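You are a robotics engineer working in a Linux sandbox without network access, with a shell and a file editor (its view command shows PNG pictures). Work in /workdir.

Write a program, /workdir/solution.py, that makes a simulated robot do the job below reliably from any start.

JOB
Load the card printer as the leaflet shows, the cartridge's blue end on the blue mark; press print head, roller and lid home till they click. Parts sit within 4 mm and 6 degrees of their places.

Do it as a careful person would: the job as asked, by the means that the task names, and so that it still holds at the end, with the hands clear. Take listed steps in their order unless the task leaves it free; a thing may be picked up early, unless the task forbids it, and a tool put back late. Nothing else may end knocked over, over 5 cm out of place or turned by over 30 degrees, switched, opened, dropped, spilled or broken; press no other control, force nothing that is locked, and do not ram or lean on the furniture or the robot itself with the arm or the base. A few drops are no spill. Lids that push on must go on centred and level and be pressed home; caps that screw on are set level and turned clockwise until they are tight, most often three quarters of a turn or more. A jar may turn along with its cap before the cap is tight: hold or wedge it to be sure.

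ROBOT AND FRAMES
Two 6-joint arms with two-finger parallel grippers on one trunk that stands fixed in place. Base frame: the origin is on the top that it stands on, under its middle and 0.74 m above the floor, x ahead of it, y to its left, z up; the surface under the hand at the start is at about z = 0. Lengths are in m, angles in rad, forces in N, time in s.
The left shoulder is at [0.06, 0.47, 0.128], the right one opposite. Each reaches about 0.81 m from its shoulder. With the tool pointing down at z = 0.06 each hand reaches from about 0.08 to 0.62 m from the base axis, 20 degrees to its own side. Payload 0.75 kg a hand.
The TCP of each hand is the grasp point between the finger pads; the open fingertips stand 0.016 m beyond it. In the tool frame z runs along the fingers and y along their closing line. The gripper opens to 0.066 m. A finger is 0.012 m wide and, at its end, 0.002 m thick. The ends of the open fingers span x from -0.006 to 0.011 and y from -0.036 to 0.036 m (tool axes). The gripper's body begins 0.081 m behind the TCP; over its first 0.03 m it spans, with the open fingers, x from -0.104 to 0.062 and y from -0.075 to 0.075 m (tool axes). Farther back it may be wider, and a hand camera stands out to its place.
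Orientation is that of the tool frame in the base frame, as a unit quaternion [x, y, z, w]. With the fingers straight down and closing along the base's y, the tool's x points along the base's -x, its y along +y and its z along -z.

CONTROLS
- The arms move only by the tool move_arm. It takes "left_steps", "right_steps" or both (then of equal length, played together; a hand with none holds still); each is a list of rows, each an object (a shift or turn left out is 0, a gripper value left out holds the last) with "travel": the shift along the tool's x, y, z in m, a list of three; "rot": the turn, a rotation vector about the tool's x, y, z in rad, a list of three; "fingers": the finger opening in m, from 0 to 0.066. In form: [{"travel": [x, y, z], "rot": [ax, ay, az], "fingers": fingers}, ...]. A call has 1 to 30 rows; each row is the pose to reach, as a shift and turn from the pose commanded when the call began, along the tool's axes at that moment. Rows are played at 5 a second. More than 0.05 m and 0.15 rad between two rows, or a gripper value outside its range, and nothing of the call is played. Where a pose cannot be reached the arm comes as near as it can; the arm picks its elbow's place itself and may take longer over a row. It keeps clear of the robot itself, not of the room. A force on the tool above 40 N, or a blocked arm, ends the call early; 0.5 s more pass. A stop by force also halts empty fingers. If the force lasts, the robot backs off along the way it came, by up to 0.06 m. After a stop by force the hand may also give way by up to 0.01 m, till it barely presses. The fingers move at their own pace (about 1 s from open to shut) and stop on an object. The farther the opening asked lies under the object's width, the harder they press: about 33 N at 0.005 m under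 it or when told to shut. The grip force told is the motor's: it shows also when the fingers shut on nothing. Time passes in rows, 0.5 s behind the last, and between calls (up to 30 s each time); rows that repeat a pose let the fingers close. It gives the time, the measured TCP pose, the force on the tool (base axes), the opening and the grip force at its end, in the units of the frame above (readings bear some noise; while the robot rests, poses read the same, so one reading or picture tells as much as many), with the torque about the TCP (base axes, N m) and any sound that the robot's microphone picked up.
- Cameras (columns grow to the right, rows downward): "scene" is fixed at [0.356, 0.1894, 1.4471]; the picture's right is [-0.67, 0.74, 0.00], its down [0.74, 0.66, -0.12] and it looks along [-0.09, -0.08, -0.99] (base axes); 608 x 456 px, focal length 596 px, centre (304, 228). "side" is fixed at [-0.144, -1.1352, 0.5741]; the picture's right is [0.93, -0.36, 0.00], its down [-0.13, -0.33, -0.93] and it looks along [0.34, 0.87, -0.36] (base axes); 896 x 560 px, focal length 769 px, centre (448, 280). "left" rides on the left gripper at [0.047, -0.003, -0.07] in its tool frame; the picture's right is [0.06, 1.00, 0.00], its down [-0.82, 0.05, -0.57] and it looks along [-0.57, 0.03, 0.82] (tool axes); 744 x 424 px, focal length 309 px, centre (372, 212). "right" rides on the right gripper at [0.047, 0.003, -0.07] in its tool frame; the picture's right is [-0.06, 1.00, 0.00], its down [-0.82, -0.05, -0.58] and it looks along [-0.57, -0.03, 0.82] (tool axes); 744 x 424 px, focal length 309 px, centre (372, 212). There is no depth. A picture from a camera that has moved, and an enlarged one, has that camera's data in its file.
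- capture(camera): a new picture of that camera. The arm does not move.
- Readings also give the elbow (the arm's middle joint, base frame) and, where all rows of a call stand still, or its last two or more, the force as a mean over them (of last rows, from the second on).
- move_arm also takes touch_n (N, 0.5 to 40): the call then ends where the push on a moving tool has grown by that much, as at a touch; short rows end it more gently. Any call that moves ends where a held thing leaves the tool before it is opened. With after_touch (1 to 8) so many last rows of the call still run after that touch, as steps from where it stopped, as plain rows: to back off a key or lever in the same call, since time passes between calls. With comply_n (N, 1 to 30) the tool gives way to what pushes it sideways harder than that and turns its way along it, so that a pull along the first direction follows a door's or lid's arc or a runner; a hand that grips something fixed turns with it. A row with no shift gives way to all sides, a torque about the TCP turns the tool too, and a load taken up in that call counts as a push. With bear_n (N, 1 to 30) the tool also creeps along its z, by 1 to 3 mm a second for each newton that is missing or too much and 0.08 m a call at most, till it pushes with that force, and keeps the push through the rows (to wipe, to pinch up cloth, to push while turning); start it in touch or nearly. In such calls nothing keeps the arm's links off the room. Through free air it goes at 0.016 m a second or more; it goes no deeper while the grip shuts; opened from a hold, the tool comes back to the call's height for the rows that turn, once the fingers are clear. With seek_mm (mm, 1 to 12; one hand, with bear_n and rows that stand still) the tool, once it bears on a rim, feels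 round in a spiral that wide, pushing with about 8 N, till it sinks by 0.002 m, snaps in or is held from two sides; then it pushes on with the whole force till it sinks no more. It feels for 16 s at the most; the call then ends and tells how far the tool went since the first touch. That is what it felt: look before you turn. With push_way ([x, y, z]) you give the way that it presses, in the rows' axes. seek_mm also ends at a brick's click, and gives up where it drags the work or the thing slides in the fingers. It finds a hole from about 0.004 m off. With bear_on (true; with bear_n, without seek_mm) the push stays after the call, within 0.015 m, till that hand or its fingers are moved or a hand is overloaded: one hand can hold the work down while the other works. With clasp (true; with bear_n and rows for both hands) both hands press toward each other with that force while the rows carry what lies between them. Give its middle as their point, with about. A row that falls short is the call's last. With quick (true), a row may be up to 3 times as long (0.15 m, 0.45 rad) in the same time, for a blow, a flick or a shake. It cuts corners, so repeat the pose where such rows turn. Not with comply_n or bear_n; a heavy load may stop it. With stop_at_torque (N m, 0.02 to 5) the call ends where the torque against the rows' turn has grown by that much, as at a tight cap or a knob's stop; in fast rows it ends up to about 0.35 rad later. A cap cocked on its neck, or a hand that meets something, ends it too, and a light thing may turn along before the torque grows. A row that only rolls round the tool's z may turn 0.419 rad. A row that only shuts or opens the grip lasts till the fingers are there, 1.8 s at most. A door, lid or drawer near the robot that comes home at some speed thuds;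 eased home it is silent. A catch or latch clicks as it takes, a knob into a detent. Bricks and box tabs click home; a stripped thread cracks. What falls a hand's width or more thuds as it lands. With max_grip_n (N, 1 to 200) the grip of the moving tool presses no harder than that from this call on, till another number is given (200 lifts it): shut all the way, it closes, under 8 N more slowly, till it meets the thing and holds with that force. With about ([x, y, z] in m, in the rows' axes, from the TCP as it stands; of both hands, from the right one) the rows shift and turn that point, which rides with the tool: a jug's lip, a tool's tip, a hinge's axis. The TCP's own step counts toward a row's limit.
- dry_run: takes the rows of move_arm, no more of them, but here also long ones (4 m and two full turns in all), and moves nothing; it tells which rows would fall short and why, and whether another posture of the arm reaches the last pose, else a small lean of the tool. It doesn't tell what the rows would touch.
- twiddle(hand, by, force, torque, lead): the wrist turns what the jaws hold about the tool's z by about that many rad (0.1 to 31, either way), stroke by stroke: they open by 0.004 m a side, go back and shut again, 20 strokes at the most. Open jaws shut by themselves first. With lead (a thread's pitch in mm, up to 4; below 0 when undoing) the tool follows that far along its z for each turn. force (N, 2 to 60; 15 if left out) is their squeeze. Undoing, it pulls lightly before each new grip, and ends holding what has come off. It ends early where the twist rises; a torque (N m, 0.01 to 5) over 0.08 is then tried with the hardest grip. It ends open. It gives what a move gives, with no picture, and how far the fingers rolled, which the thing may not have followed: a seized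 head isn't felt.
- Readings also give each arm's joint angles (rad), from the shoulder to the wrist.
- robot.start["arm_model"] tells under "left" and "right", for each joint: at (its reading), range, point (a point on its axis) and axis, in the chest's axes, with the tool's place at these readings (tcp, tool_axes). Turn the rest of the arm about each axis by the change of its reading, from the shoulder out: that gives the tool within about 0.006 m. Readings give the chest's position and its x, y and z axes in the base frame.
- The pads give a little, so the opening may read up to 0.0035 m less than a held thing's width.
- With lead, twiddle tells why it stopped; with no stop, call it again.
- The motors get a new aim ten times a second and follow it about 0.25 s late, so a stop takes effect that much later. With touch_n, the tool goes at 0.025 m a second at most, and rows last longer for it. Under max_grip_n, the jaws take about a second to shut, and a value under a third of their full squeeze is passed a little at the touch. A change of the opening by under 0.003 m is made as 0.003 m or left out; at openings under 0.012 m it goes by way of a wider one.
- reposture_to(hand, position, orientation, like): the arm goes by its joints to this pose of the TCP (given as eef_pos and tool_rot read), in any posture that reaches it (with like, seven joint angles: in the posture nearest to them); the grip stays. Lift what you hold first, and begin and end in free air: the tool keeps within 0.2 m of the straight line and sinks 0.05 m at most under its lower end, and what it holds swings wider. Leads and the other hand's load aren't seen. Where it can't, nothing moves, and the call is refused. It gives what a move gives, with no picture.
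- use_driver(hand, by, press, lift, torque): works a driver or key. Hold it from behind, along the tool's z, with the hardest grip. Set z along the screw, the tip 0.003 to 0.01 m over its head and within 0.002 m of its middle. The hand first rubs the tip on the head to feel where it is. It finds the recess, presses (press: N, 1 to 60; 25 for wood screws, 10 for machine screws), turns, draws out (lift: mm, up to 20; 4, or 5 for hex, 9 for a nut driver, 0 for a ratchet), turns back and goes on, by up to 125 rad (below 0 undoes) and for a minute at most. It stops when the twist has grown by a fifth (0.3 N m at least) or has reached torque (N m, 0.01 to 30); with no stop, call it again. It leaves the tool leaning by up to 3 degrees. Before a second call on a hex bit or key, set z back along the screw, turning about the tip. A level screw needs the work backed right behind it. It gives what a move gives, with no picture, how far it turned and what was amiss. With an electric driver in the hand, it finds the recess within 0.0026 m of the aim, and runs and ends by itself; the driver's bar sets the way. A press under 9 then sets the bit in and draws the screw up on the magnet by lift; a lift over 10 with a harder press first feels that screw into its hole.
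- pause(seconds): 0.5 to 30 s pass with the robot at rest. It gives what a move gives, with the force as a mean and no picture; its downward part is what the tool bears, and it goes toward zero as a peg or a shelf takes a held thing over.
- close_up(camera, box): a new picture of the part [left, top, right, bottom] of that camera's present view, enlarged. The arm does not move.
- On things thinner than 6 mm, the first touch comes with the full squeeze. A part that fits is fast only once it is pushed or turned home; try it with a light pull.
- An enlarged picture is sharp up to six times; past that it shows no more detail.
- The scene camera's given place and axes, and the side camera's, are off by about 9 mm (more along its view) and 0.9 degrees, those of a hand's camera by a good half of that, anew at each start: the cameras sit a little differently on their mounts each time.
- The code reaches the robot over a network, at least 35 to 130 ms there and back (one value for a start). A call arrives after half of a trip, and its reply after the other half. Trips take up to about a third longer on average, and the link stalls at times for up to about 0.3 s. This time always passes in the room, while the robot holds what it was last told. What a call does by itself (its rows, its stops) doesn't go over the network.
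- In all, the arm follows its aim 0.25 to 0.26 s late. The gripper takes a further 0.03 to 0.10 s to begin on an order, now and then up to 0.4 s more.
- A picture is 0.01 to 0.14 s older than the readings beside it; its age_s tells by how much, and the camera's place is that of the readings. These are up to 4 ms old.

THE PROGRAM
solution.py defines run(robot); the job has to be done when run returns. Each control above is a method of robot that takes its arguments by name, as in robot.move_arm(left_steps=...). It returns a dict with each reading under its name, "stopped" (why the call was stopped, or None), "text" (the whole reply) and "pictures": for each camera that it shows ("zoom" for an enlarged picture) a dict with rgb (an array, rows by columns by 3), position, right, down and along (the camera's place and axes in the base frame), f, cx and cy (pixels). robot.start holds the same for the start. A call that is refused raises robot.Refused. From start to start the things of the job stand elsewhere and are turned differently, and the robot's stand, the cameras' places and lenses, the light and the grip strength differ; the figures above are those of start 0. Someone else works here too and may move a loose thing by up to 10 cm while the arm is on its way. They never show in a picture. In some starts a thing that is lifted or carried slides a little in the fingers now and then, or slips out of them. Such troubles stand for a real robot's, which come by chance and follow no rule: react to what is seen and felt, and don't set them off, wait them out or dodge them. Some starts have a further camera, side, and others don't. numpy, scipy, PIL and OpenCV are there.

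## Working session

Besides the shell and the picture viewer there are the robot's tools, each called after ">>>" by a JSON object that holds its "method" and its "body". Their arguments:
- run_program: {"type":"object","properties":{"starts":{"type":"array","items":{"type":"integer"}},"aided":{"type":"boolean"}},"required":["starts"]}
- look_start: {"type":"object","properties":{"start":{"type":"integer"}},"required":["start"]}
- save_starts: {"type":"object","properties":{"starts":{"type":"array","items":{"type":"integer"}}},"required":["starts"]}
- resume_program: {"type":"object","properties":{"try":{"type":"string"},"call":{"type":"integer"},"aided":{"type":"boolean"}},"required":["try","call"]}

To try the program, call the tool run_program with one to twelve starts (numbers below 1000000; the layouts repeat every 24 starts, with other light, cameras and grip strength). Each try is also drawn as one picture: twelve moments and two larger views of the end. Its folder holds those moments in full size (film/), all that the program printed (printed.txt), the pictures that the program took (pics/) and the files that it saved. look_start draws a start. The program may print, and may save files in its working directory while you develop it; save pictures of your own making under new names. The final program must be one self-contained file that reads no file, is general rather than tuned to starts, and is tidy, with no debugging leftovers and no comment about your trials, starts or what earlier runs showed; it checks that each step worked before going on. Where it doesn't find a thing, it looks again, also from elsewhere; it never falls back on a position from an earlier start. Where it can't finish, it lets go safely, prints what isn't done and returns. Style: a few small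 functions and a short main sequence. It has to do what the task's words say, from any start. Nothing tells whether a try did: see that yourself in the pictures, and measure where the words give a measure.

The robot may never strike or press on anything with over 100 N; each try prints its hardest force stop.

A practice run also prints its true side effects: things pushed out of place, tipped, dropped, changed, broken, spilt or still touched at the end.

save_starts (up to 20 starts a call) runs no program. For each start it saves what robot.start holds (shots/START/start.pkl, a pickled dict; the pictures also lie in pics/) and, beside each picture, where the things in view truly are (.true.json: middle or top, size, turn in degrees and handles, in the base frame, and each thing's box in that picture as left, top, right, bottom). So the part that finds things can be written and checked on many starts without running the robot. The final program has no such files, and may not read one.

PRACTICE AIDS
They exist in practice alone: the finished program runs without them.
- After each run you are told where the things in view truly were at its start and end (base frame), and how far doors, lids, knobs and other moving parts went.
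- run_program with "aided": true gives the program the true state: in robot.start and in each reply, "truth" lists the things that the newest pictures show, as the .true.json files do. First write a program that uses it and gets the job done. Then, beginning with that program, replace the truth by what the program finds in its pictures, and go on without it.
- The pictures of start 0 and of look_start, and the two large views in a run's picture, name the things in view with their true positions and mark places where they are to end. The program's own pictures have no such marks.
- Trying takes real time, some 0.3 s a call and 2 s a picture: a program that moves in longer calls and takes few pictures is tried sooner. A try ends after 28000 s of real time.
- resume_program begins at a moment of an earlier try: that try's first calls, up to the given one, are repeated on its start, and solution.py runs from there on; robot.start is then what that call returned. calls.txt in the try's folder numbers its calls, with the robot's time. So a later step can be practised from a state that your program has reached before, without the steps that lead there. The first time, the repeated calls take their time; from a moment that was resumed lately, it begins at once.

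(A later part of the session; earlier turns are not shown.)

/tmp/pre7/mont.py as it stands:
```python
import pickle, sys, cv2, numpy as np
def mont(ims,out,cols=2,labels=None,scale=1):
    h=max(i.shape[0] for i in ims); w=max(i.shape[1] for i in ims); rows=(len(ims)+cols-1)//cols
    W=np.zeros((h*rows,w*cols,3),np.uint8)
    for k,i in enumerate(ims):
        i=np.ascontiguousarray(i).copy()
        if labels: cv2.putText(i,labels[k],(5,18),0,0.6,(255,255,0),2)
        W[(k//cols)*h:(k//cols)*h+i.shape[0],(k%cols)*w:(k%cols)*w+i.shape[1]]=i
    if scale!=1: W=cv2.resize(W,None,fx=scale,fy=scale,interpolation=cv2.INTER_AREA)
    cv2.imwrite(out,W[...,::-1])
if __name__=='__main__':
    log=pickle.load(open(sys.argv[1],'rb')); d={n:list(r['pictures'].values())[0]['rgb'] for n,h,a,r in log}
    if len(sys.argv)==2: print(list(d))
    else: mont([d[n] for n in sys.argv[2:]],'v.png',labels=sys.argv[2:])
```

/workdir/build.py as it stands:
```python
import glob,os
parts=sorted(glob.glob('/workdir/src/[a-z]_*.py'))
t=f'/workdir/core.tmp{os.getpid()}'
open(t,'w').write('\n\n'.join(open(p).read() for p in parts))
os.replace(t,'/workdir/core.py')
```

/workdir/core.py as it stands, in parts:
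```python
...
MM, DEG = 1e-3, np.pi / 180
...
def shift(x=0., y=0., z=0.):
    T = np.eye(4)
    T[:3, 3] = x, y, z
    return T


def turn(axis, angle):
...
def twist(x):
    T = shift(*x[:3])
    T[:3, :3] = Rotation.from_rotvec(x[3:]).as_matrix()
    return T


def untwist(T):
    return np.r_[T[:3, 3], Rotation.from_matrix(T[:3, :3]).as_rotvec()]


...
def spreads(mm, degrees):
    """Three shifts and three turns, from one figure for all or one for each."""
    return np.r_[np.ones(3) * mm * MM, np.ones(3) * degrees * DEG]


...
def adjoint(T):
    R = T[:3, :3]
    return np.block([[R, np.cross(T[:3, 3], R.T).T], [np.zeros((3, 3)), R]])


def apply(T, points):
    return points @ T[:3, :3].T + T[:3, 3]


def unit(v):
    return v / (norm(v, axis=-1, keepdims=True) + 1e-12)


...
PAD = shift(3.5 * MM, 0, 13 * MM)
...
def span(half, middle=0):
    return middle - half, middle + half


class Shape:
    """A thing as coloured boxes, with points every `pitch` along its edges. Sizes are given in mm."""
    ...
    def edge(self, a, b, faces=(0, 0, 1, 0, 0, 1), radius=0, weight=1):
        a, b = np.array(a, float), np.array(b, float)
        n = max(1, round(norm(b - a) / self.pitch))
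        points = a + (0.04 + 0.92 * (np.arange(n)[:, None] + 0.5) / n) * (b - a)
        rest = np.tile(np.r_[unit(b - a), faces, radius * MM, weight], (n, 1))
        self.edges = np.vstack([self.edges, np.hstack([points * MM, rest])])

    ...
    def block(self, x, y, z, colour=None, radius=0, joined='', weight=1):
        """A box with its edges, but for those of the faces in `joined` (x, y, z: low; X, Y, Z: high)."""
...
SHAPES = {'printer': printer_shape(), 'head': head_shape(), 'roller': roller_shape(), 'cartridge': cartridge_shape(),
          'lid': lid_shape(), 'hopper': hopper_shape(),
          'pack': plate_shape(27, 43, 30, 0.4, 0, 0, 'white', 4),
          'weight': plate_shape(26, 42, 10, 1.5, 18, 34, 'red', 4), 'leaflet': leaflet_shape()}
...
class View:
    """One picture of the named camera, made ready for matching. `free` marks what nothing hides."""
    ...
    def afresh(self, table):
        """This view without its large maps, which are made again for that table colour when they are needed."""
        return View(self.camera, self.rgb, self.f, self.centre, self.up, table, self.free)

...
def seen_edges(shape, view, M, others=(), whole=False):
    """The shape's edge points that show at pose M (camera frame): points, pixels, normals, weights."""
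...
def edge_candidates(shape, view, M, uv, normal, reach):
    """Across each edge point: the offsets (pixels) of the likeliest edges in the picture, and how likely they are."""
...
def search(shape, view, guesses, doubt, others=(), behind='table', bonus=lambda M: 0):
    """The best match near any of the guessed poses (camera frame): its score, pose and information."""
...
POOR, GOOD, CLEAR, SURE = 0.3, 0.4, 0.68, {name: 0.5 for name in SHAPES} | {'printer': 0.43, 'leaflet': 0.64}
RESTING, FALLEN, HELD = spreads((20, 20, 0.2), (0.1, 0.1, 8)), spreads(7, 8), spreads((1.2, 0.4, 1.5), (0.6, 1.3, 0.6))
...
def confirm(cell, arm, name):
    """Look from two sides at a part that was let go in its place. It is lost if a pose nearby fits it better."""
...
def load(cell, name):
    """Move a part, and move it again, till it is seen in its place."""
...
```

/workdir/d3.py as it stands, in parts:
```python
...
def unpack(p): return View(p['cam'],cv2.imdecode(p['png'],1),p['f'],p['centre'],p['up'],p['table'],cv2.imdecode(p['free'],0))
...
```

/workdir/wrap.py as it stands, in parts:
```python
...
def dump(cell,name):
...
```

View /workdir/v.png

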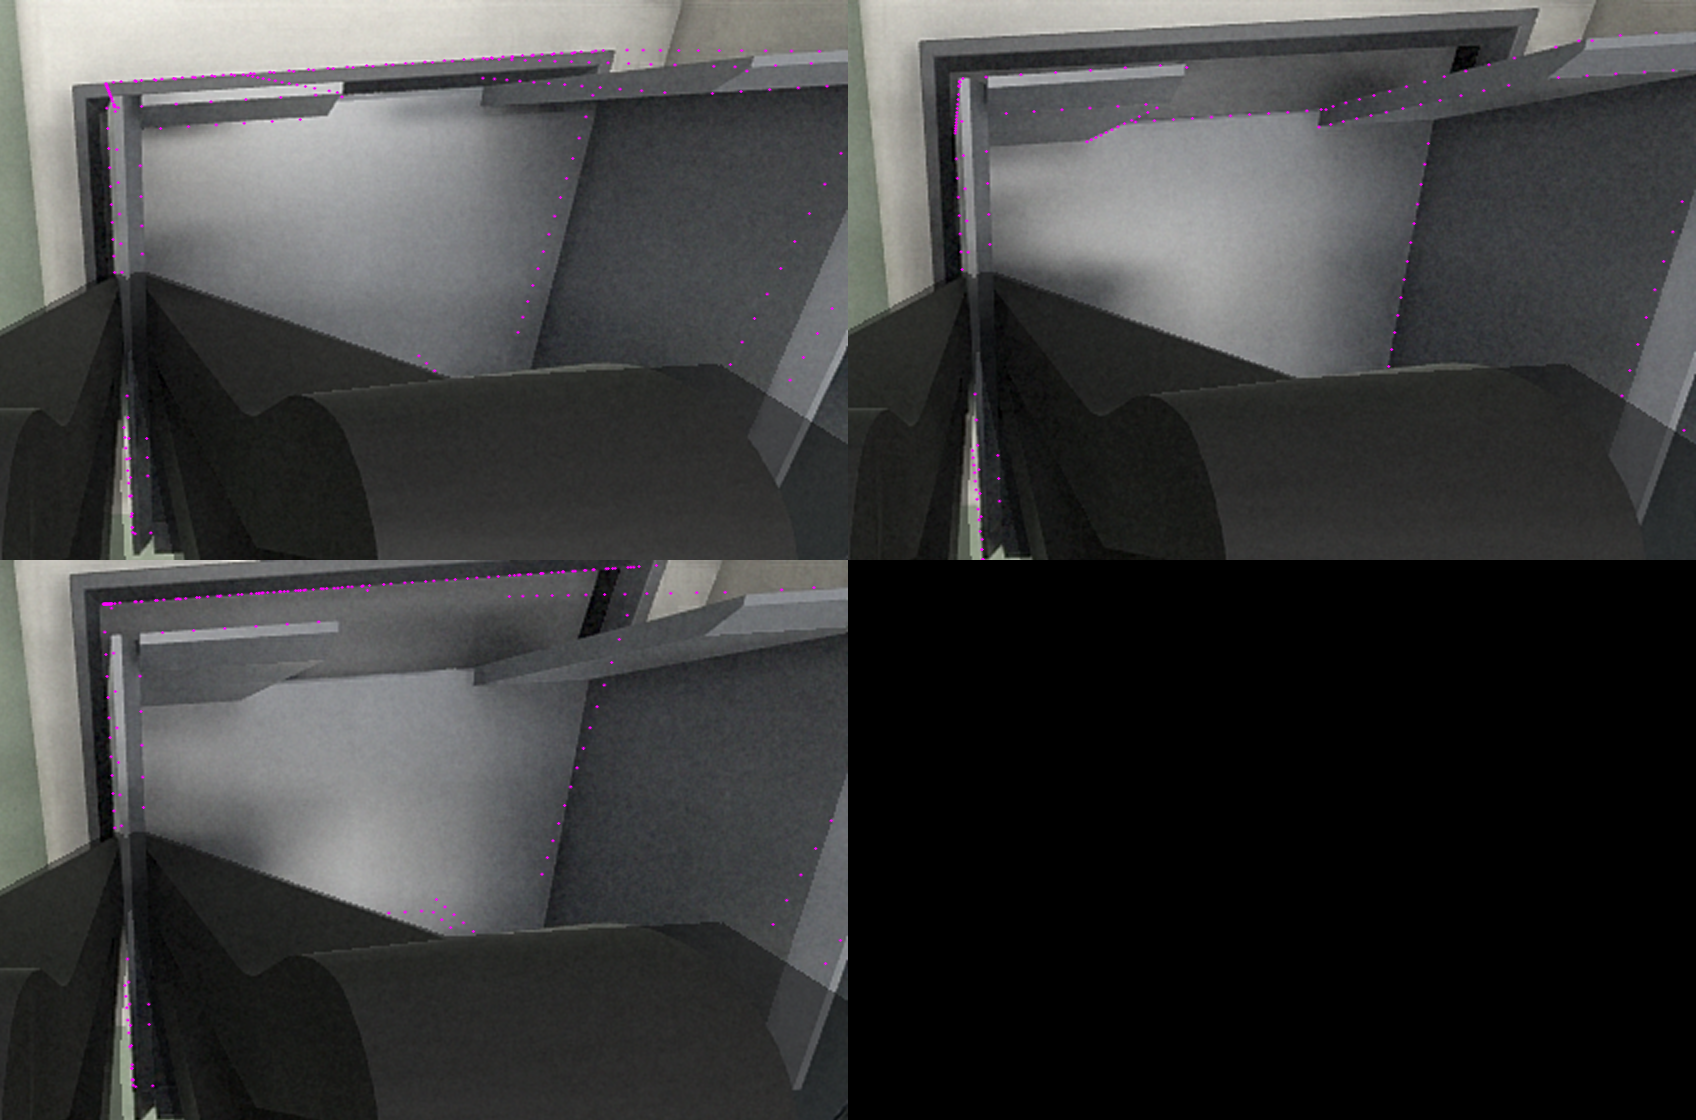

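```bash
cd /workdir; sed -n 75,172p src/b_shapes.py; head -40 h10.py; head -30 d6.py
```

```text
        sharp, along, n1, n2 = (self.edges[:, i:i + 3] for i in (0, 3, 6, 9))
        radius, weight = self.edges[:, 12:13], self.edges[:, 13]
        sight = unit(eye - sharp)
        a, b = (n1 * sight).sum(1), (n2 * sight).sum(1)
        out = unit(np.cross(along, sight))
        out = np.where((a * b < 0)[:, None], out * np.sign((out * (n1 + n2)).sum(1))[:, None], unit(n1 + n2))
        crease = np.where(a * b < 0, 1, np.clip(1 - radius[:, 0] / (2 * MM), 0, 1))
        return sharp + radius * (out - n1 - n2), sharp, along, weight * crease * (np.maximum(a, b) > 0)

    def cast(self, eye, points, grow=0.):
        """For rays from `eye`: where each first meets a box (1 is at its point), its colour and its face's axis."""
        slope, ends = 1 / (points - eye + 1e-12), self.boxes + [[-grow], [grow]] - eye
        near, far = -np.inf, np.inf
        for k in range(3):
            a, b = ends[:, 0, k] * slope[:, k:k + 1], ends[:, 1, k] * slope[:, k:k + 1]
            near, far = np.maximum(near, np.minimum(a, b)), np.minimum(far, np.maximum(a, b))
        near = np.where((near < far) & (far > 0), near, np.inf)
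        first, box = near.min(1), near.argmin(1)
        tints = np.where(np.isinf(first), BEHIND, np.array(self.tints)[box])
        return first, tints, (ends[box] * slope[:, None]).min(1).argmax(1)


FLOOR, BAY, HEAD_Y, ROLLER_Y, TRAY_Y = 60.6, 65, 85, -3, -110


def printer_shape():
    s = Shape(7)
    s.block(span(75), span(175), (2, 60), 'white', 8, weight=0.3)
    s.block(span(68), span(104, BAY), (60, 98.5), joined='z')
    s.boxes, s.tints = s.boxes[:1], s.tints[:1]
    s.walls(BAY, 58, 94, 10, (60, 98.5), 'white')
    s.walls(BAY, 58, 94, 4.1, (98.5, 105), 'dark')
    s.walls(BAY, 58, 94, 6.1, (98.5, 99), 'dark')
    s.box(span(58), span(94, BAY), (60, FLOOR), 'dark')
    s.box(span(32), span(48, TRAY_Y), (60, 60.3), 'dark')
    for grow, z in ((0, 98.5), (0, 105), (4.1, 105), (6.1, 98.5)):
        s.rectangle(span(58 + grow), span(94 + grow, BAY), z, 0.5)
    for y, colour in ((HEAD_Y - 40, 'blue'), (HEAD_Y + 40, 'orange')):
        s.box(span(20), span(14, y), (60, FLOOR + 0.3), colour)
        s.rectangle(span(20), span(14, y), FLOOR + 0.3, 3)
    s.socket(HEAD_Y, 30.5, 12.5, (FLOOR, 64.5, 67.8), 3.1, 'green')
    s.socket(ROLLER_Y, 33.5, 10.5, (FLOOR, 64.5, 67.8), 3.1, 'yellow')
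    s.socket(HEAD_Y, 38.5, 60.5, (FLOOR, 67.7, 72), 3.1, 'dark')
    s.socket(TRAY_Y, 31.6, 47.6, (60.2, 66, 72), 3.1, 'dark')
    return s


def head_shape():
    s = Shape(2.5)
    s.block(span(12), span(30), (0, 9), None, 0.5)
    s.block(span(6), span(14), (7, 29), 'green', 2, 'z', 2)
    s.rectangle(span(6), span(14), 9.3, 2)
    for y in (-27, -23, -19, 19, 23, 27):
        s.block(span(10), span(0.8, y), (9, 14.2), joined='z', weight=0.3)
    return s


def roller_shape():
    s = Shape(2.5)
    s.block(span(10), span(33), (18.7, 21.8), 'yellow', 0.6)
    s.block(span(6), span(14), (20, 43.8), 'yellow', 2, 'z')
    for g in (-1, 1):
        s.block(span(10), (30 * g, 33 * g), (0, 18.7), 'yellow', 0.6, 'Z')
        s.box(span(5.5 + 1.8 * g), span(30), span(5.5 - 1.8 * g, 9.4))
        for k in (-1, 1):
            s.edge((8 * g, -29, 9.4 + 8 * k), (8 * g, 29, 9.4 + 8 * k), (g, 0, 0, 0, 0, k), 8, 0.4)
    return s


def cartridge_shape():
    s = Shape(4)
    for g, colour in ((-1, 'blue'), (1, 'orange')):
        s.block((35 * g, 38 * g), span(60), (0, 38), None, 0.8, weight=0.6)
        s.block(span(38), (22 * g, 58 * g), (38, 41), colour, 0.8)
    s.block(span(38), span(7), (38, 41), 'grey', 0.8)
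    s.block(span(17), span(6), (39, 62), 'grey', 2, 'z')
    s.box(span(35), span(52), (12, 35))
    return s


def plate_shape(x, y, thick, radius, tab, top, colour, pitch):
    s = Shape(pitch)
    s.block(span(x), span(y), (0, thick), colour, radius)
    if tab:
        s.block(span(6), span(tab), (thick - 2, top), colour, 2, 'z')
    return s


def lid_shape():
    s = plate_shape(68, 104, 32, 0.1, 30, 56, 'slate', 6)
    s.boxes[0, 0, 2] = 28 * MM
    s.walls(0, 64, 100, 4, (0, 28), 'slate')
    for z in (0, 28):
        for a, b in itertools.pairwise([(-64, -100, z), (64, -100, z), (64, 100, z), (-64, 100, z), (-64, -100, z)]):
            s.edge(a, b, (0, 0, -1, 0, 0, -1), weight=0.5)
    return s


from h4 import *
H={h['tag']:h for h in dataset()}; R={x[0]:x for r in pickle.load(open('h5.pkl','rb')) for x in r}
ims=[]
for tag in sys.argv[1:]:
    h=H[tag]; v=hview(h); C=h['M']@inv(h['local']); Z=3
    a=draw(h['name'],v,C@R[tag][7],z=Z,col=(255,0,255)); ims.append(a[:230*Z,:430*Z] if tag[0]!='-' else a)
os.system('rm -f v.png'); cv2.imwrite('v.png',np.vstack(ims)[...,::-1])
# d6.py RUN k... : show the witnesses of these looks with the best pose and the strange map
from d3 import *
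D=pickle.load(open(f'runs/{sys.argv[1]}/seen.pkl','rb')); ims=[]; L=[]
for d in D:
    if str(d['k']) in sys.argv[2:]:
        c=mkcell(d,'runs/'+sys.argv[1]); v=unpack(d['view']); w=Witness(c,d['name'],v); im=draw(d['name'],v,w.back@d['T'],others=w.hiders)
        if os.environ.get('S'): im=np.hstack([im,np.repeat((255*w.strange*v.free)[...,None],3,2).astype(np.uint8)])
        ims.append(cv2.resize(im,None,fx=float(os.environ.get('Z',.5)),fy=float(os.environ.get('Z',.5)),interpolation=cv2.INTER_AREA)); L.append(f"{d['k']} {d['score']:.2f}")
mont(ims,'v.png',int(os.environ.get('C',4)),L)
```

```bash
cd /workdir && export OMP_NUM_THREADS=1 && cat > hs2.py <<'E'
from dev import *
import glob, core
from multiprocessing import Pool
old=core.seen_edges
def crowd(shape,view,M,others=(),whole=False):
    points,uv,normal,weight=old(shape,view,M,others,whole)
    d=uv[:,None]-uv; pitch=shape.pitch*MM*view.f/apply(M,points)[:,2:]
    alike=(abs((d*normal[:,None]).sum(2))<1.5)&(norm(d,axis=2)<1.5+0.5*pitch)
    return points,uv,normal,weight*weight/np.maximum(alike@weight,1e-9)
def frames(run,names):
    return [h for h in pickle.load(open(run+'/held.pkl','rb')) if h['name'] in names and h['true']]
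def estimate(h,hold,pen):
    shape=SHAPES[h['name']]; v=View(h['cam'],h['rgb'],h['f'],h['centre'],h['up'],h['table'],h['free'])
    part=inv(PAD)@hold; pads=h['M']@inv(h['local'])@PAD; W=h['pose']@inv(h['M'])
    down=MM*unit((W@pads)[2,:3]*[-1,0,-1])
    slip=lambda M: untwist(inv(pads)@M@inv(part))*[1,0,1,0,1,0]
    st=lambda M: -pen*abs(slip(M)/spreads(2,1.1)).sum()
    g=[pads@shift(*mm*down)@turn(1,d*DEG)@part for mm in range(-8,17,4) for d in range(-36,37,6)]
    doubt=adjoint(inv(part))*HELD**2@adjoint(inv(part)).T
    s,M,_=search(shape,v,g,doubt,(),None,st)
    if s>GOOD-.05: hold=PAD@twist(slip(M)*(norm(slip(M)/HELD)>2.5))@part
    else: M=pads@part
    T=W@M; t=h['true']
    return hold,s,np.arccos(min(1,T[2,2]))/DEG,(np.array(t['centre'])-apply(T,np.array([0,0,t['size'][2]/2])))*1e3,M
def job(a):
    run,names,variants=a; out=[]
    H=frames(run,names)
    for var,pen in variants:
        core.seen_edges={'old':old,'crowd':crowd}[var]; k0=None; res=[]
        for h in H:
            if k0 is None or h['k']>k0+1 or h['name']!=n0: hold=h['local']
            k0,n0=h['k'],h['name']
            hold,s,tilt,e,M=estimate(h,hold,pen); res.append((s,tilt,e))
        out.append(res)
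    return run,[(h['name'],h['k'],h['true']['tilt']) for h in H],out
if __name__=='__main__':
    names=sys.argv[1].split(','); variants=[(v.split(':')[0],float(v.split(':')[1])) for v in sys.argv[2].split(',')]
    runs=sorted(os.path.dirname(p) for pre in sys.argv[3:] for p in glob.glob(f'runs/{pre}*/held.pkl'))
    tot=collections.defaultdict(list)
    for run,meta,out in Pool(2).imap(job,[(r,names,variants) for r in runs]):
        for i,(n,k,t) in enumerate(meta):
            errs=[o[i][1]-t for o in out]
            for j,e in enumerate(errs): tot[n,variants[j]].append((abs(e),out[j][i][0]))
            if max(map(abs,errs))>2.5: print(run[5:],n,k,'true',t,' | '.join(f'{o[i][0]:.2f} {o[i][1]:4.1f} {np.round(o[i][2])}' for o in out),flush=True)
    for k,v in tot.items(): v=np.array(v); print(k,len(v),'mean',v[:,0].mean().round(2),'>2.5:',(v[:,0]>2.5).sum(),'score',np.percentile(v[:,1],[5,50]))
E
time python3 hs2.py hopper old:.01,crowd:.01,crowd:.005,crowd:.002 021 030 033
```

```text
multiprocessing.pool.RemoteTraceback: 
"""
Traceback (most recent call last):
  File "/workdir/hs2.py", line 33, in job
    hold,s,tilt,e,M=estimate(h,hold,pen); res.append((s,tilt,e))
                    ~~~~~~~~^^^^^^^^^^^^
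  File "/workdir/hs2.py", line 13, in estimate
    shape=SHAPES[h['name']]; v=View(h['cam'],h['rgb'],h['f'],h['centre'],h['up'],h['table'],h['free'])
                                                                         ~^^^^^^
KeyError: 'up'
"""

The above exception was the direct cause of the following exception:

Traceback (most recent call last):
  File "/workdir/hs2.py", line 40, in <module>
    for run,meta,out in Pool(2).imap(job,[(r,names,variants) for r in runs]):
                        ~~~~~~~~~~~~^^^^^^^^^^^^^^^^^^^^^^^^^^^^^^^^^^^^^^^^
KeyError: 'up'

real	0m1.383s
user	0m0.566s
sys	0m0.273s
```

```bash
cd /workdir && export OMP_NUM_THREADS=1 && sed -i "s/h\['centre'\],h\['up'\],h\['table'\]/h['centre'],(h['pose']@inv(h['M']))[2,:3],h['table']/" hs2.py && time python3 hs2.py hopper old:.01,crowd:.01,crowd:.005,crowd:.002 021 030 033 2>&1 | cut -c1-220
```

```text
030_start21 hopper 71 true 1 0.51  1.4 [ 1. -0. -2.] | 0.50  1.5 [ 1. -0. -2.] | 0.50  1.5 [ 1. -0. -2.] | 0.49  6.1 [ 2. -0. -2.]
030_start21 hopper 72 true 0 0.52  0.1 [-0. -1. -2.] | 0.52  0.1 [-0. -1. -2.] | 0.52  0.1 [-0. -1. -2.] | 0.47  9.0 [ 1. -1. -2.]
030_start21 hopper 73 true 0 0.52  0.4 [ 0. -0. -2.] | 0.51  0.4 [ 0. -0. -2.] | 0.51  0.4 [ 0. -0. -2.] | 0.50  7.5 [ 3. -0. -4.]
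030_start45 hopper 66 true 0 0.51  0.3 [ 4.  2. -2.] | 0.50  0.2 [ 4.  2. -2.] | 0.50  0.2 [ 4.  2. -2.] | 0.48  5.2 [ 5.  2. -3.]
030_start45 hopper 67 true 0 0.50  3.4 [ 5.  2. -2.] | 0.47  0.5 [ 4.  2. -2.] | 0.47  0.5 [ 4.  2. -2.] | 0.47  4.4 [ 5.  2. -3.]
030_start45 hopper 68 true 4 0.47  0.5 [ 6.  2. -2.] | 0.46  3.2 [ 6.  2. -2.] | 0.46  3.2 [ 6.  2. -2.] | 0.47  2.5 [ 5.  2. -4.]
030_start45 hopper 69 true 10 0.51  1.5 [8. 3. 4.] | 0.43  3.7 [ 5.  2. -1.] | 0.43  3.6 [ 5.  2. -3.] | 0.46  1.4 [ 8.  2. -3.]
030_start93 hopper 82 true 1 0.54  0.5 [ 2. -1. -1.] | 0.53  0.8 [ 2. -1. -1.] | 0.53  0.8 [ 2. -1. -1.] | 0.47  6.3 [ 4. -1. -1.]
030_start93 hopper 83 true 0 0.51  0.2 [ 1. -1. -1.] | 0.51  0.4 [ 1. -1. -1.] | 0.51  0.4 [ 1. -1. -1.] | 0.48  6.7 [ 4. -1. -0.]
030_start93 hopper 84 true 0 0.47  1.4 [ 4. -1. -1.] | 0.46  1.4 [ 4. -1. -1.] | 0.48  1.6 [ 4. -1. -3.] | 0.48  4.9 [ 3. -1.  0.]
033_start23 hopper 75 true 0 0.50  0.0 [-3. -4. -1.] | 0.51  0.6 [-3. -4. -3.] | 0.51  0.5 [-3. -4. -2.] | 0.50  5.5 [-1. -4. -2.]
033_start23 hopper 76 true 4 0.49  4.0 [-2. -2.  3.] | 0.43  1.0 [-3. -3.  3.] | 0.47  6.5 [-0. -2. -1.] | 0.47  6.7 [-0. -3.  1.]
033_start23 hopper 77 true 4 0.51  0.7 [ 1. -3. -2.] | 0.48  3.9 [-2. -3. -1.] | 0.49  2.0 [-0. -3. -2.] | 0.49  2.0 [-0. -3. -2.]
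033_start23 hopper 79 true 10 0.49  0.7 [ 2. -3. -1.] | 0.45  5.3 [-1. -3. -2.] | 0.49  0.5 [ 2. -3. -3.] | 0.47  3.6 [ 3. -3. -0.]
033_start23 hopper 80 true 10 0.50  0.4 [ 2. -3. -2.] | 0.45  4.3 [-1. -3. -2.] | 0.50  0.9 [ 2. -3. -4.] | 0.47  4.0 [ 3. -3. -2.]
033_start23 hopper 81 true 10 0.49  0.4 [ 2. -3. -3.] | 0.44  4.3 [-1. -3. -2.] | 0.48  0.9 [ 2. -3. -3.] | 0.46  4.1 [ 3. -3. -2.]
033_start23 hopper 82 true 10 0.47  1.3 [ 4. -3. -2.] | 0.44  3.6 [-0. -3. -3.] | 0.49  2.1 [ 2. -3. -3.] | 0.48  2.2 [ 2. -3. -0.]
033_start23 hopper 83 true 9 0.50  4.3 [ 3. -4. -1.] | 0.44  2.4 [-0. -4. -2.] | 0.47  4.2 [ 3. -4. -3.] | 0.48  4.4 [ 3. -4. -0.]
033_start23 hopper 84 true 14 0.47  0.3 [ 6. -4. -2.] | 0.43  9.6 [-4. -4. -3.] | 0.45  2.5 [ 2. -4. -1.] | 0.47  2.1 [ 5. -4. -7.]
033_start23 hopper 85 true 13 0.45  1.8 [ 6. -4. -0.] | 0.48 13.6 [-2. -4. -3.] | 0.44  2.4 [ 2. -4. -4.] | 0.46  2.8 [ 6. -4. -6.]
033_start23 hopper 86 true 12 0.40  1.6 [ 1. -4.  1.] | 0.50 12.3 [-2. -4. -2.] | 0.47  5.2 [-0. -4. -2.] | 0.44  1.7 [ 2. -4. -2.]
033_start23 hopper 87 true 11 0.44  2.9 [-2. -5. -0.] | 0.49 11.4 [-3. -4. -2.] | 0.46  4.1 [-0. -4. -2.] | 0.47  4.1 [-0. -4. -2.]
033_start23 hopper 88 true 10 0.46  1.1 [ 3. -4.  1.] | 0.47 10.9 [-2. -4. -1.] | 0.46  0.9 [ 3. -4. -3.] | 0.46  2.8 [ 2. -4. -5.]
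033_start23 hopper 89 true 12 0.45  0.5 [ 5. -4. -4.] | 0.49 11.8 [-3. -4. -2.] | 0.43  2.3 [-1. -4. -3.] | 0.44  2.4 [ 4. -4. -8.]
033_start23 hopper 90 true 12 0.45  1.7 [ 8. -3. -3.] | 0.47 12.2 [-2. -3. -2.] | 0.42  4.2 [ 0. -3. -2.] | 0.40  1.9 [ 6. -3. -2.]
033_start23 hopper 91 true 11 0.42  4.2 [-6. -3. -8.] | 0.50 10.8 [-3. -3. -1.] | 0.50 10.8 [-3. -3. -1.] | 0.50 10.8 [-3. -3. -1.]
033_start23 hopper 92 true 7 0.42  0.5 [-6. -4. -9.] | 0.44  7.1 [-3. -4. -1.] | 0.44  7.1 [-3. -4. -1.] | 0.44  7.1 [-3. -4. -1.]
033_start23 hopper 101 true 4 0.52  1.7 [-4. -4.  4.] | 0.50  1.0 [-4. -3. -3.] | 0.50  0.5 [-4. -3. -4.] | 0.50  0.5 [-4. -3. -4.]
('hopper', ('old', 0.01)) 100 mean 1.86 >2.5: 18 score [0.4  0.52]
('hopper', ('crowd', 0.01)) 100 mean 0.85 >2.5: 9 score [0.41 0.51]
('hopper', ('crowd', 0.005)) 100 mean 1.56 >2.5: 15 score [0.41 0.51]
('hopper', ('crowd', 0.002)) 100 mean 2.03 >2.5: 24 score [0.41 0.5 ]
real	4m17.950s
user	6m55.982s
sys	0m1.241s
```

```bash
cd /workdir && export OMP_NUM_THREADS=1 && cat > hs3.py <<'E'
from hs2 import *
ims=[]
for run,k in [a.split(':') for a in sys.argv[1:]]:
    h=next(h for h in frames('runs/'+run,['hopper']) if h['k']==int(k))
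    v=View(h['cam'],h['rgb'],h['f'],h['centre'],(h['pose']@inv(h['M']))[2,:3],h['table'],h['free'])
    hold,s,tilt,e,M=estimate(h,h['local'],.02)
    shape=SHAPES['hopper']; P,uv,n,w=seen_edges(shape,v,M)
    off,lik,worth=edge_candidates(shape,v,M,uv,n,3); m=(lik*np.exp(-.5*(off/.8)**2)).max(1)
    print(k,s,tilt,len(P),m.mean()); z=4
    im=cv2.resize((255*(v.rgb/255.)**.6*(.6+.4*v.free[...,None])).astype(np.uint8),None,fx=z,fy=z,interpolation=cv2.INTER_CUBIC)
    for p,q in zip((uv+.5)*z-.5,m): cv2.circle(im,tuple(int(x) for x in p*16),30,(0,255,0) if q>.3 else (255,255,0) if q>.1 else (255,0,0),-1,cv2.LINE_AA,4)
    x=int(np.median(uv[:,0])>372); ims.append(im[:240*z,(330 if x else 0)*z:(744 if x else 414)*z])
mont(ims,'v.png',1)
E
python3 hs3.py 033_start23:73 
```

```text
73 0.5000214128414755 0.17214022287327468 159 0.35457912881840087
```

View /workdir/v.png

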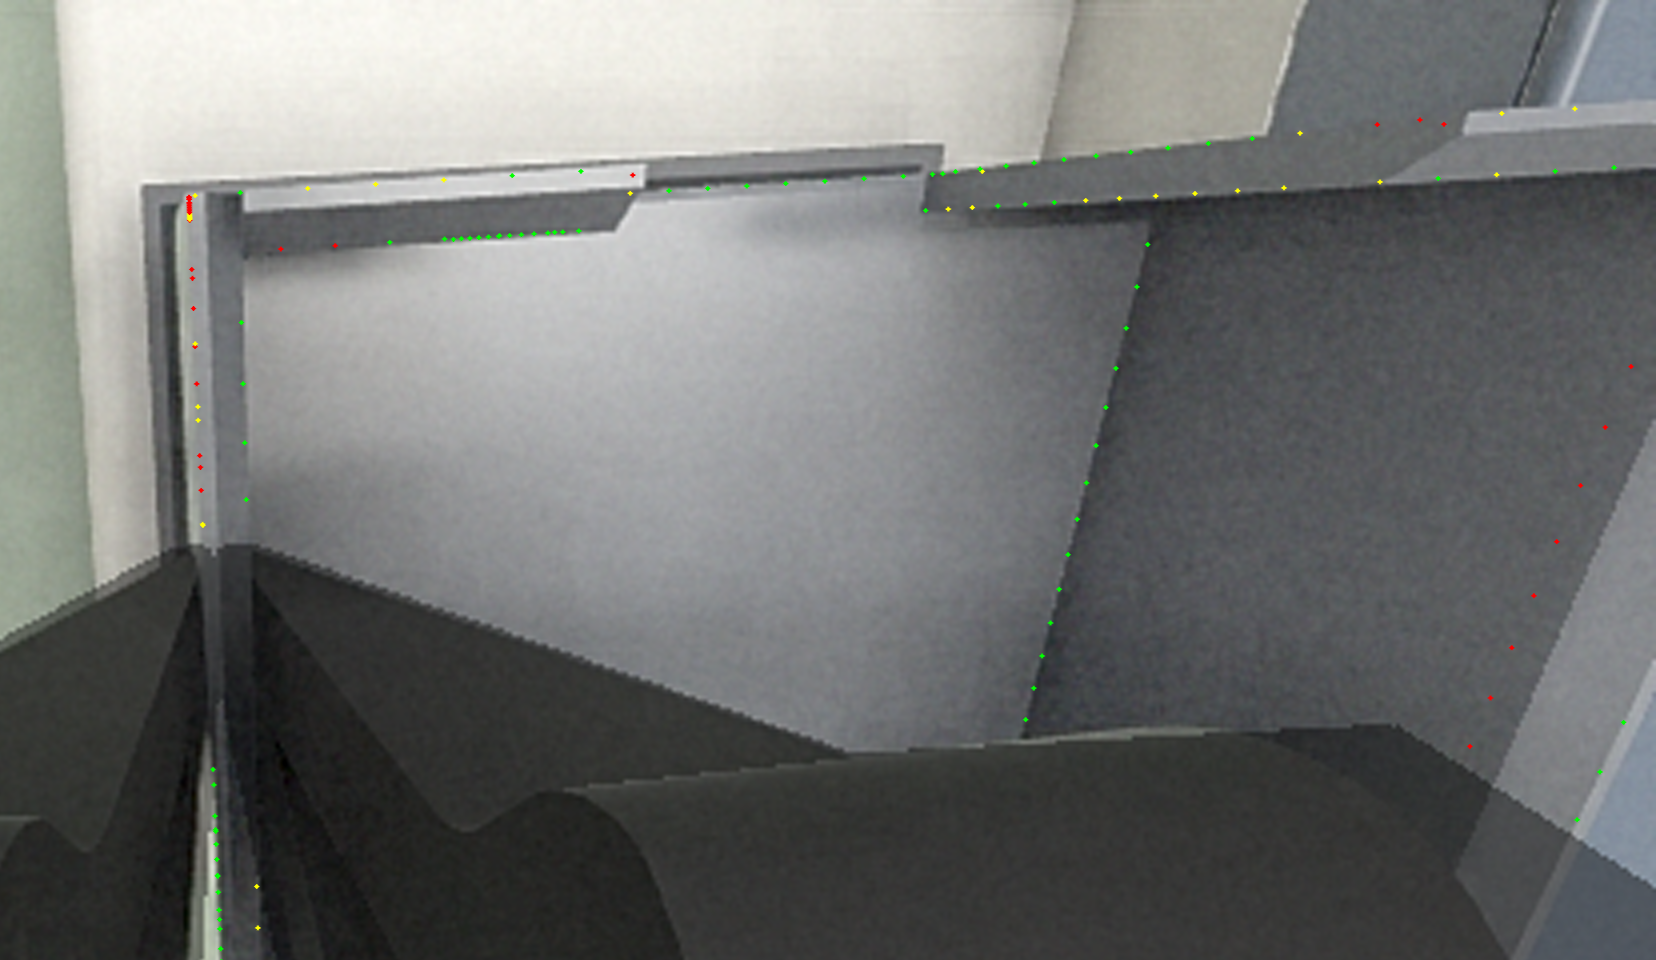

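```bash
cd /workdir && export OMP_NUM_THREADS=1 && cat d3.py | head -20 && cat > hs4.py <<'E'
from hs2 import *
from d3 import unpack
def hop(zc=50,lip=.7,top=56,notch=22,wall=3,floor=3,hx=31,hy=47):
    s = Shape(4); ix,iy=hx-wall,hy-wall
    s.block(span(hx), span(hy), (0, floor), 'grey', joined='yY')
    for g, k in itertools.product((-1, 1), (-1, 1)):
        s.block((ix * k, hx * k), (notch * g, hy * g), (0, zc), 'grey', joined='yY'[g > 0] + 'Z')
        s.block(((hx-lip) * k, hx * k), (notch * g, hy * g), (zc, top), 'grey', joined='Xx'[k > 0] + 'z')
        s.edge((ix * k, notch * g, zc), (ix * k, iy * g, zc))
        s.edge(((hx-lip) * k, notch * g, top), ((hx-lip) * k, (hy-lip) * g, top))
    for g in (-1, 1):
        s.block(span(hx), (iy * g, hy * g), (0, zc), 'grey', joined='Yy'[g > 0] + 'Z')
        s.block(span(hx), ((hy-lip) * g, hy * g), (zc, top), 'grey', joined='Yy'[g > 0] + 'z')
        for z in (floor, zc):
            s.edge((-ix, iy * g, z), (ix, iy * g, z))
        s.edge((-hx, (hy-lip) * g, top), (hx, (hy-lip) * g, top))
    return s
def data():
    D=[]
    for p in sorted(glob.glob('runs/033*/held.pkl')):
        H=frames(os.path.dirname(p),['hopper'])
        for h in H[:2]:
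            v=View(h['cam'],h['rgb'],h['f'],h['centre'],(h['pose']@inv(h['M']))[2,:3],h['table'],h['free'])
            D.append((v,estimate(h,h['local'],.03)[4],[]))
        for d in pickle.load(open(os.path.dirname(p)+'/confirm.pkl','rb')):
            if d['name']=='hopper':
                v=unpack(d['view']); B=inv(d['C']); D.append((v,B@d['poses']['hopper'],[(SHAPES[n],B@T) for n,T in d['poses'].items() if n!='hopper']))
    return D
def score(shape,D,upd=False):
    o=[]
    for i,(v,M,oth) in enumerate(D):
        M2,e,_=fit(shape,v,M,M,np.diag(spreads(2,1.5)**2),oth,(6,4,3)); o.append(e)
        if upd: D[i]=(v,M2,oth)
    return np.array(o)
if __name__=='__main__':
    D=data(); print(len(D)); P=dict(zc=52,lip=1.3,top=56,notch=22,wall=3,floor=3,hx=31,hy=47)
    print(score(SHAPES['hopper'],D)); print(score(hop(**P),D,True))
    for it in range(2):
        for k,st in dict(zc=.5,lip=.2,top=.4,notch=.4,wall=.2,floor=.5,hx=.2,hy=.2).items():
            vals=P[k]+st*np.arange(-3,4); S=[score(hop(**{**P,k:x}),D).mean() for x in vals]
            P[k]=vals[np.argmax(S)]; print(k,vals,np.round(S,3).tolist(),flush=True); score(hop(**P),D,True)
    print(P,score(hop(**P),D)); pickle.dump((P,[(v.afresh(v.table),M,o) for v,M,o in D]),open('hs4.pkl','wb'))
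E
time python3 hs4.py
```

```text
# discovery benchmark on seen.pkl views: d3.py RUNGLOB [name] [k]
from t5 import *
import glob
def unpack(p): return View(p['cam'],cv2.imdecode(p['png'],1),p['f'],p['centre'],p['up'],p['table'],cv2.imdecode(p['free'],0))
def loadfirst(c,run):
    if not os.path.exists(run+'/first.pkl'): return None
    d=pickle.load(open(run+'/first.pkl','rb')); c.overview=unpack(d['view']); c.clutter=d.get('clutter',np.zeros(c.overview.free.shape)).astype(np.float32); return d['pose']
def terr(n,T,t):
    c=apply(T,np.array([0,0,t['size'][2]/2])); return f'err {(np.array(t["centre"])-c)*1e3//1} tilt {t["tilt"]}/{np.arccos(np.clip(T[2,2],-1,1))/DEG:.0f}'
def mkcell(d,run=''):
    c=Cell(Fake(ST)); P=loadfirst(c,run)
    if P is not None: c.belief.put('scene camera',None,P,spreads(1,.1))
    for n,T in d['poses'].items(): c.belief.put(n,None,T,spreads(1,1))
    c.lost=set(d['lost']); c.belief.put(d['view']['cam'],None,d['C'],spreads(1,.1)); c.dropped[d['name']]=[]
    return c
ST=pickle.load(open('/workdir/shots/0/start.pkl','rb'))
if __name__=='__main__':
  ims=[]
  for f in sorted(glob.glob(f'runs/{sys.argv[1]}/seen.pkl')):
    groups={}
24
[0.22 0.38 0.34 0.5  0.54 0.36 0.36 0.53 0.34 0.38 0.46 0.48 0.24 0.33 0.34 0.34 0.38 0.35 0.41 0.51 0.24 0.4  0.38 0.44]
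[0.23 0.39 0.38 0.52 0.48 0.34 0.4  0.54 0.35 0.38 0.48 0.51 0.26 0.35 0.41 0.37 0.38 0.36 0.46 0.54 0.26 0.41 0.4  0.47]
zc [50.5 51.  51.5 52.  52.5 53.  53.5] [0.386, 0.398, 0.404, 0.401, 0.392, 0.387, 0.383]
lip [0.7 0.9 1.1 1.3 1.5 1.7 1.9] [0.395, 0.409, 0.416, 0.408, 0.398, 0.391, 0.381]
top [54.8 55.2 55.6 56.  56.4 56.8 57.2] [0.406, 0.414, 0.422, 0.413, 0.407, 0.396, 0.384]
notch [20.8 21.2 21.6 22.  22.4 22.8 23.2] [0.39, 0.403, 0.412, 0.422, 0.416, 0.399, 0.38]
wall [2.4 2.6 2.8 3.  3.2 3.4 3.6] [0.371, 0.381, 0.396, 0.421, 0.436, 0.426, 0.4]
floor [1.5 2.  2.5 3.  3.5 4.  4.5] [0.429, 0.43, 0.428, 0.436, 0.437, 0.432, 0.421]
hx [30.4 30.6 30.8 31.  31.2 31.4 31.6] [0.41, 0.425, 0.438, 0.437, 0.427, 0.417, 0.409]
hy [46.4 46.6 46.8 47.  47.2 47.4 47.6] [0.425, 0.432, 0.434, 0.438, 0.433, 0.428, 0.414]
zc [50.  50.5 51.  51.5 52.  52.5 53. ] [0.408, 0.414, 0.425, 0.438, 0.428, 0.417, 0.411]
lip [0.5 0.7 0.9 1.1 1.3 1.5 1.7] [0.405, 0.412, 0.427, 0.438, 0.426, 0.413, 0.406]
top [54.4 54.8 55.2 55.6 56.  56.4 56.8] [0.409, 0.419, 0.429, 0.438, 0.425, 0.411, 0.399]
notch [20.8 21.2 21.6 22.  22.4 22.8 23.2] [0.403, 0.417, 0.432, 0.438, 0.427, 0.408, 0.394]
wall [2.6 2.8 3.  3.2 3.4 3.6 3.8] [0.381, 0.4, 0.424, 0.438, 0.424, 0.4, 0.375]
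floor [2.  2.5 3.  3.5 4.  4.5 5. ] [0.425, 0.424, 0.432, 0.438, 0.434, 0.425, 0.417]
hx [30.2 30.4 30.6 30.8 31.  31.2 31.4] [0.403, 0.41, 0.426, 0.438, 0.437, 0.426, 0.418]
hy [46.4 46.6 46.8 47.  47.2 47.4 47.6] [0.425, 0.432, 0.434, 0.438, 0.433, 0.428, 0.419]
{'zc': np.float64(51.5), 'lip': np.float64(1.1), 'top': np.float64(55.6), 'notch': np.float64(22.0), 'wall': np.float64(3.2), 'floor': np.float64(3.5), 'hx': np.float64(30.8), 'hy': np.float64(47.0)} [0.26 0.44 0.41 0.54 0.52 0.43 0.47 0.55 0.4  0.47 0.5  0.52 0.29 0.4  0.4  0.4  0.4  0.42 0.49 0.57 0.29 0.41 0.46 0.48]
real	1m44.321s
user	1m36.951s
sys	0m1.158s
```

```bash
cd /workdir && export OMP_NUM_THREADS=1 && cat > hs5.py <<'E'
from hs4 import *
P,D=pickle.load(open('hs4.pkl','rb')); shape=hop(**P); ims=[]
for i in map(int,sys.argv[1:]):
    v,M,oth=D[i]; Pt,uv,n,w=seen_edges(shape,v,M,oth)
    off,lik,worth=edge_candidates(shape,v,M,uv,n,3); m=(lik*np.exp(-.5*(off/.8)**2)).max(1); z=2
    im=cv2.resize((255*(v.rgb/255.)**.6*(.6+.4*v.free[...,None])).astype(np.uint8),None,fx=z,fy=z,interpolation=cv2.INTER_CUBIC)
    for p,q in zip((uv+.5)*z-.5,m): cv2.circle(im,tuple(int(x) for x in p*16),22,(0,255,0) if q>.3 else (255,255,0) if q>.1 else (255,0,0),-1,cv2.LINE_AA,4)
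    x=int(np.clip((uv[:,0].min()+uv[:,0].max())/2-210,0,324)); ims.append(im[:300*z,x*z:(x+420)*z])
mont(ims,'v.png',2)
E
python3 hs5.py 0 12 3 14
```

```text
(no output)
```

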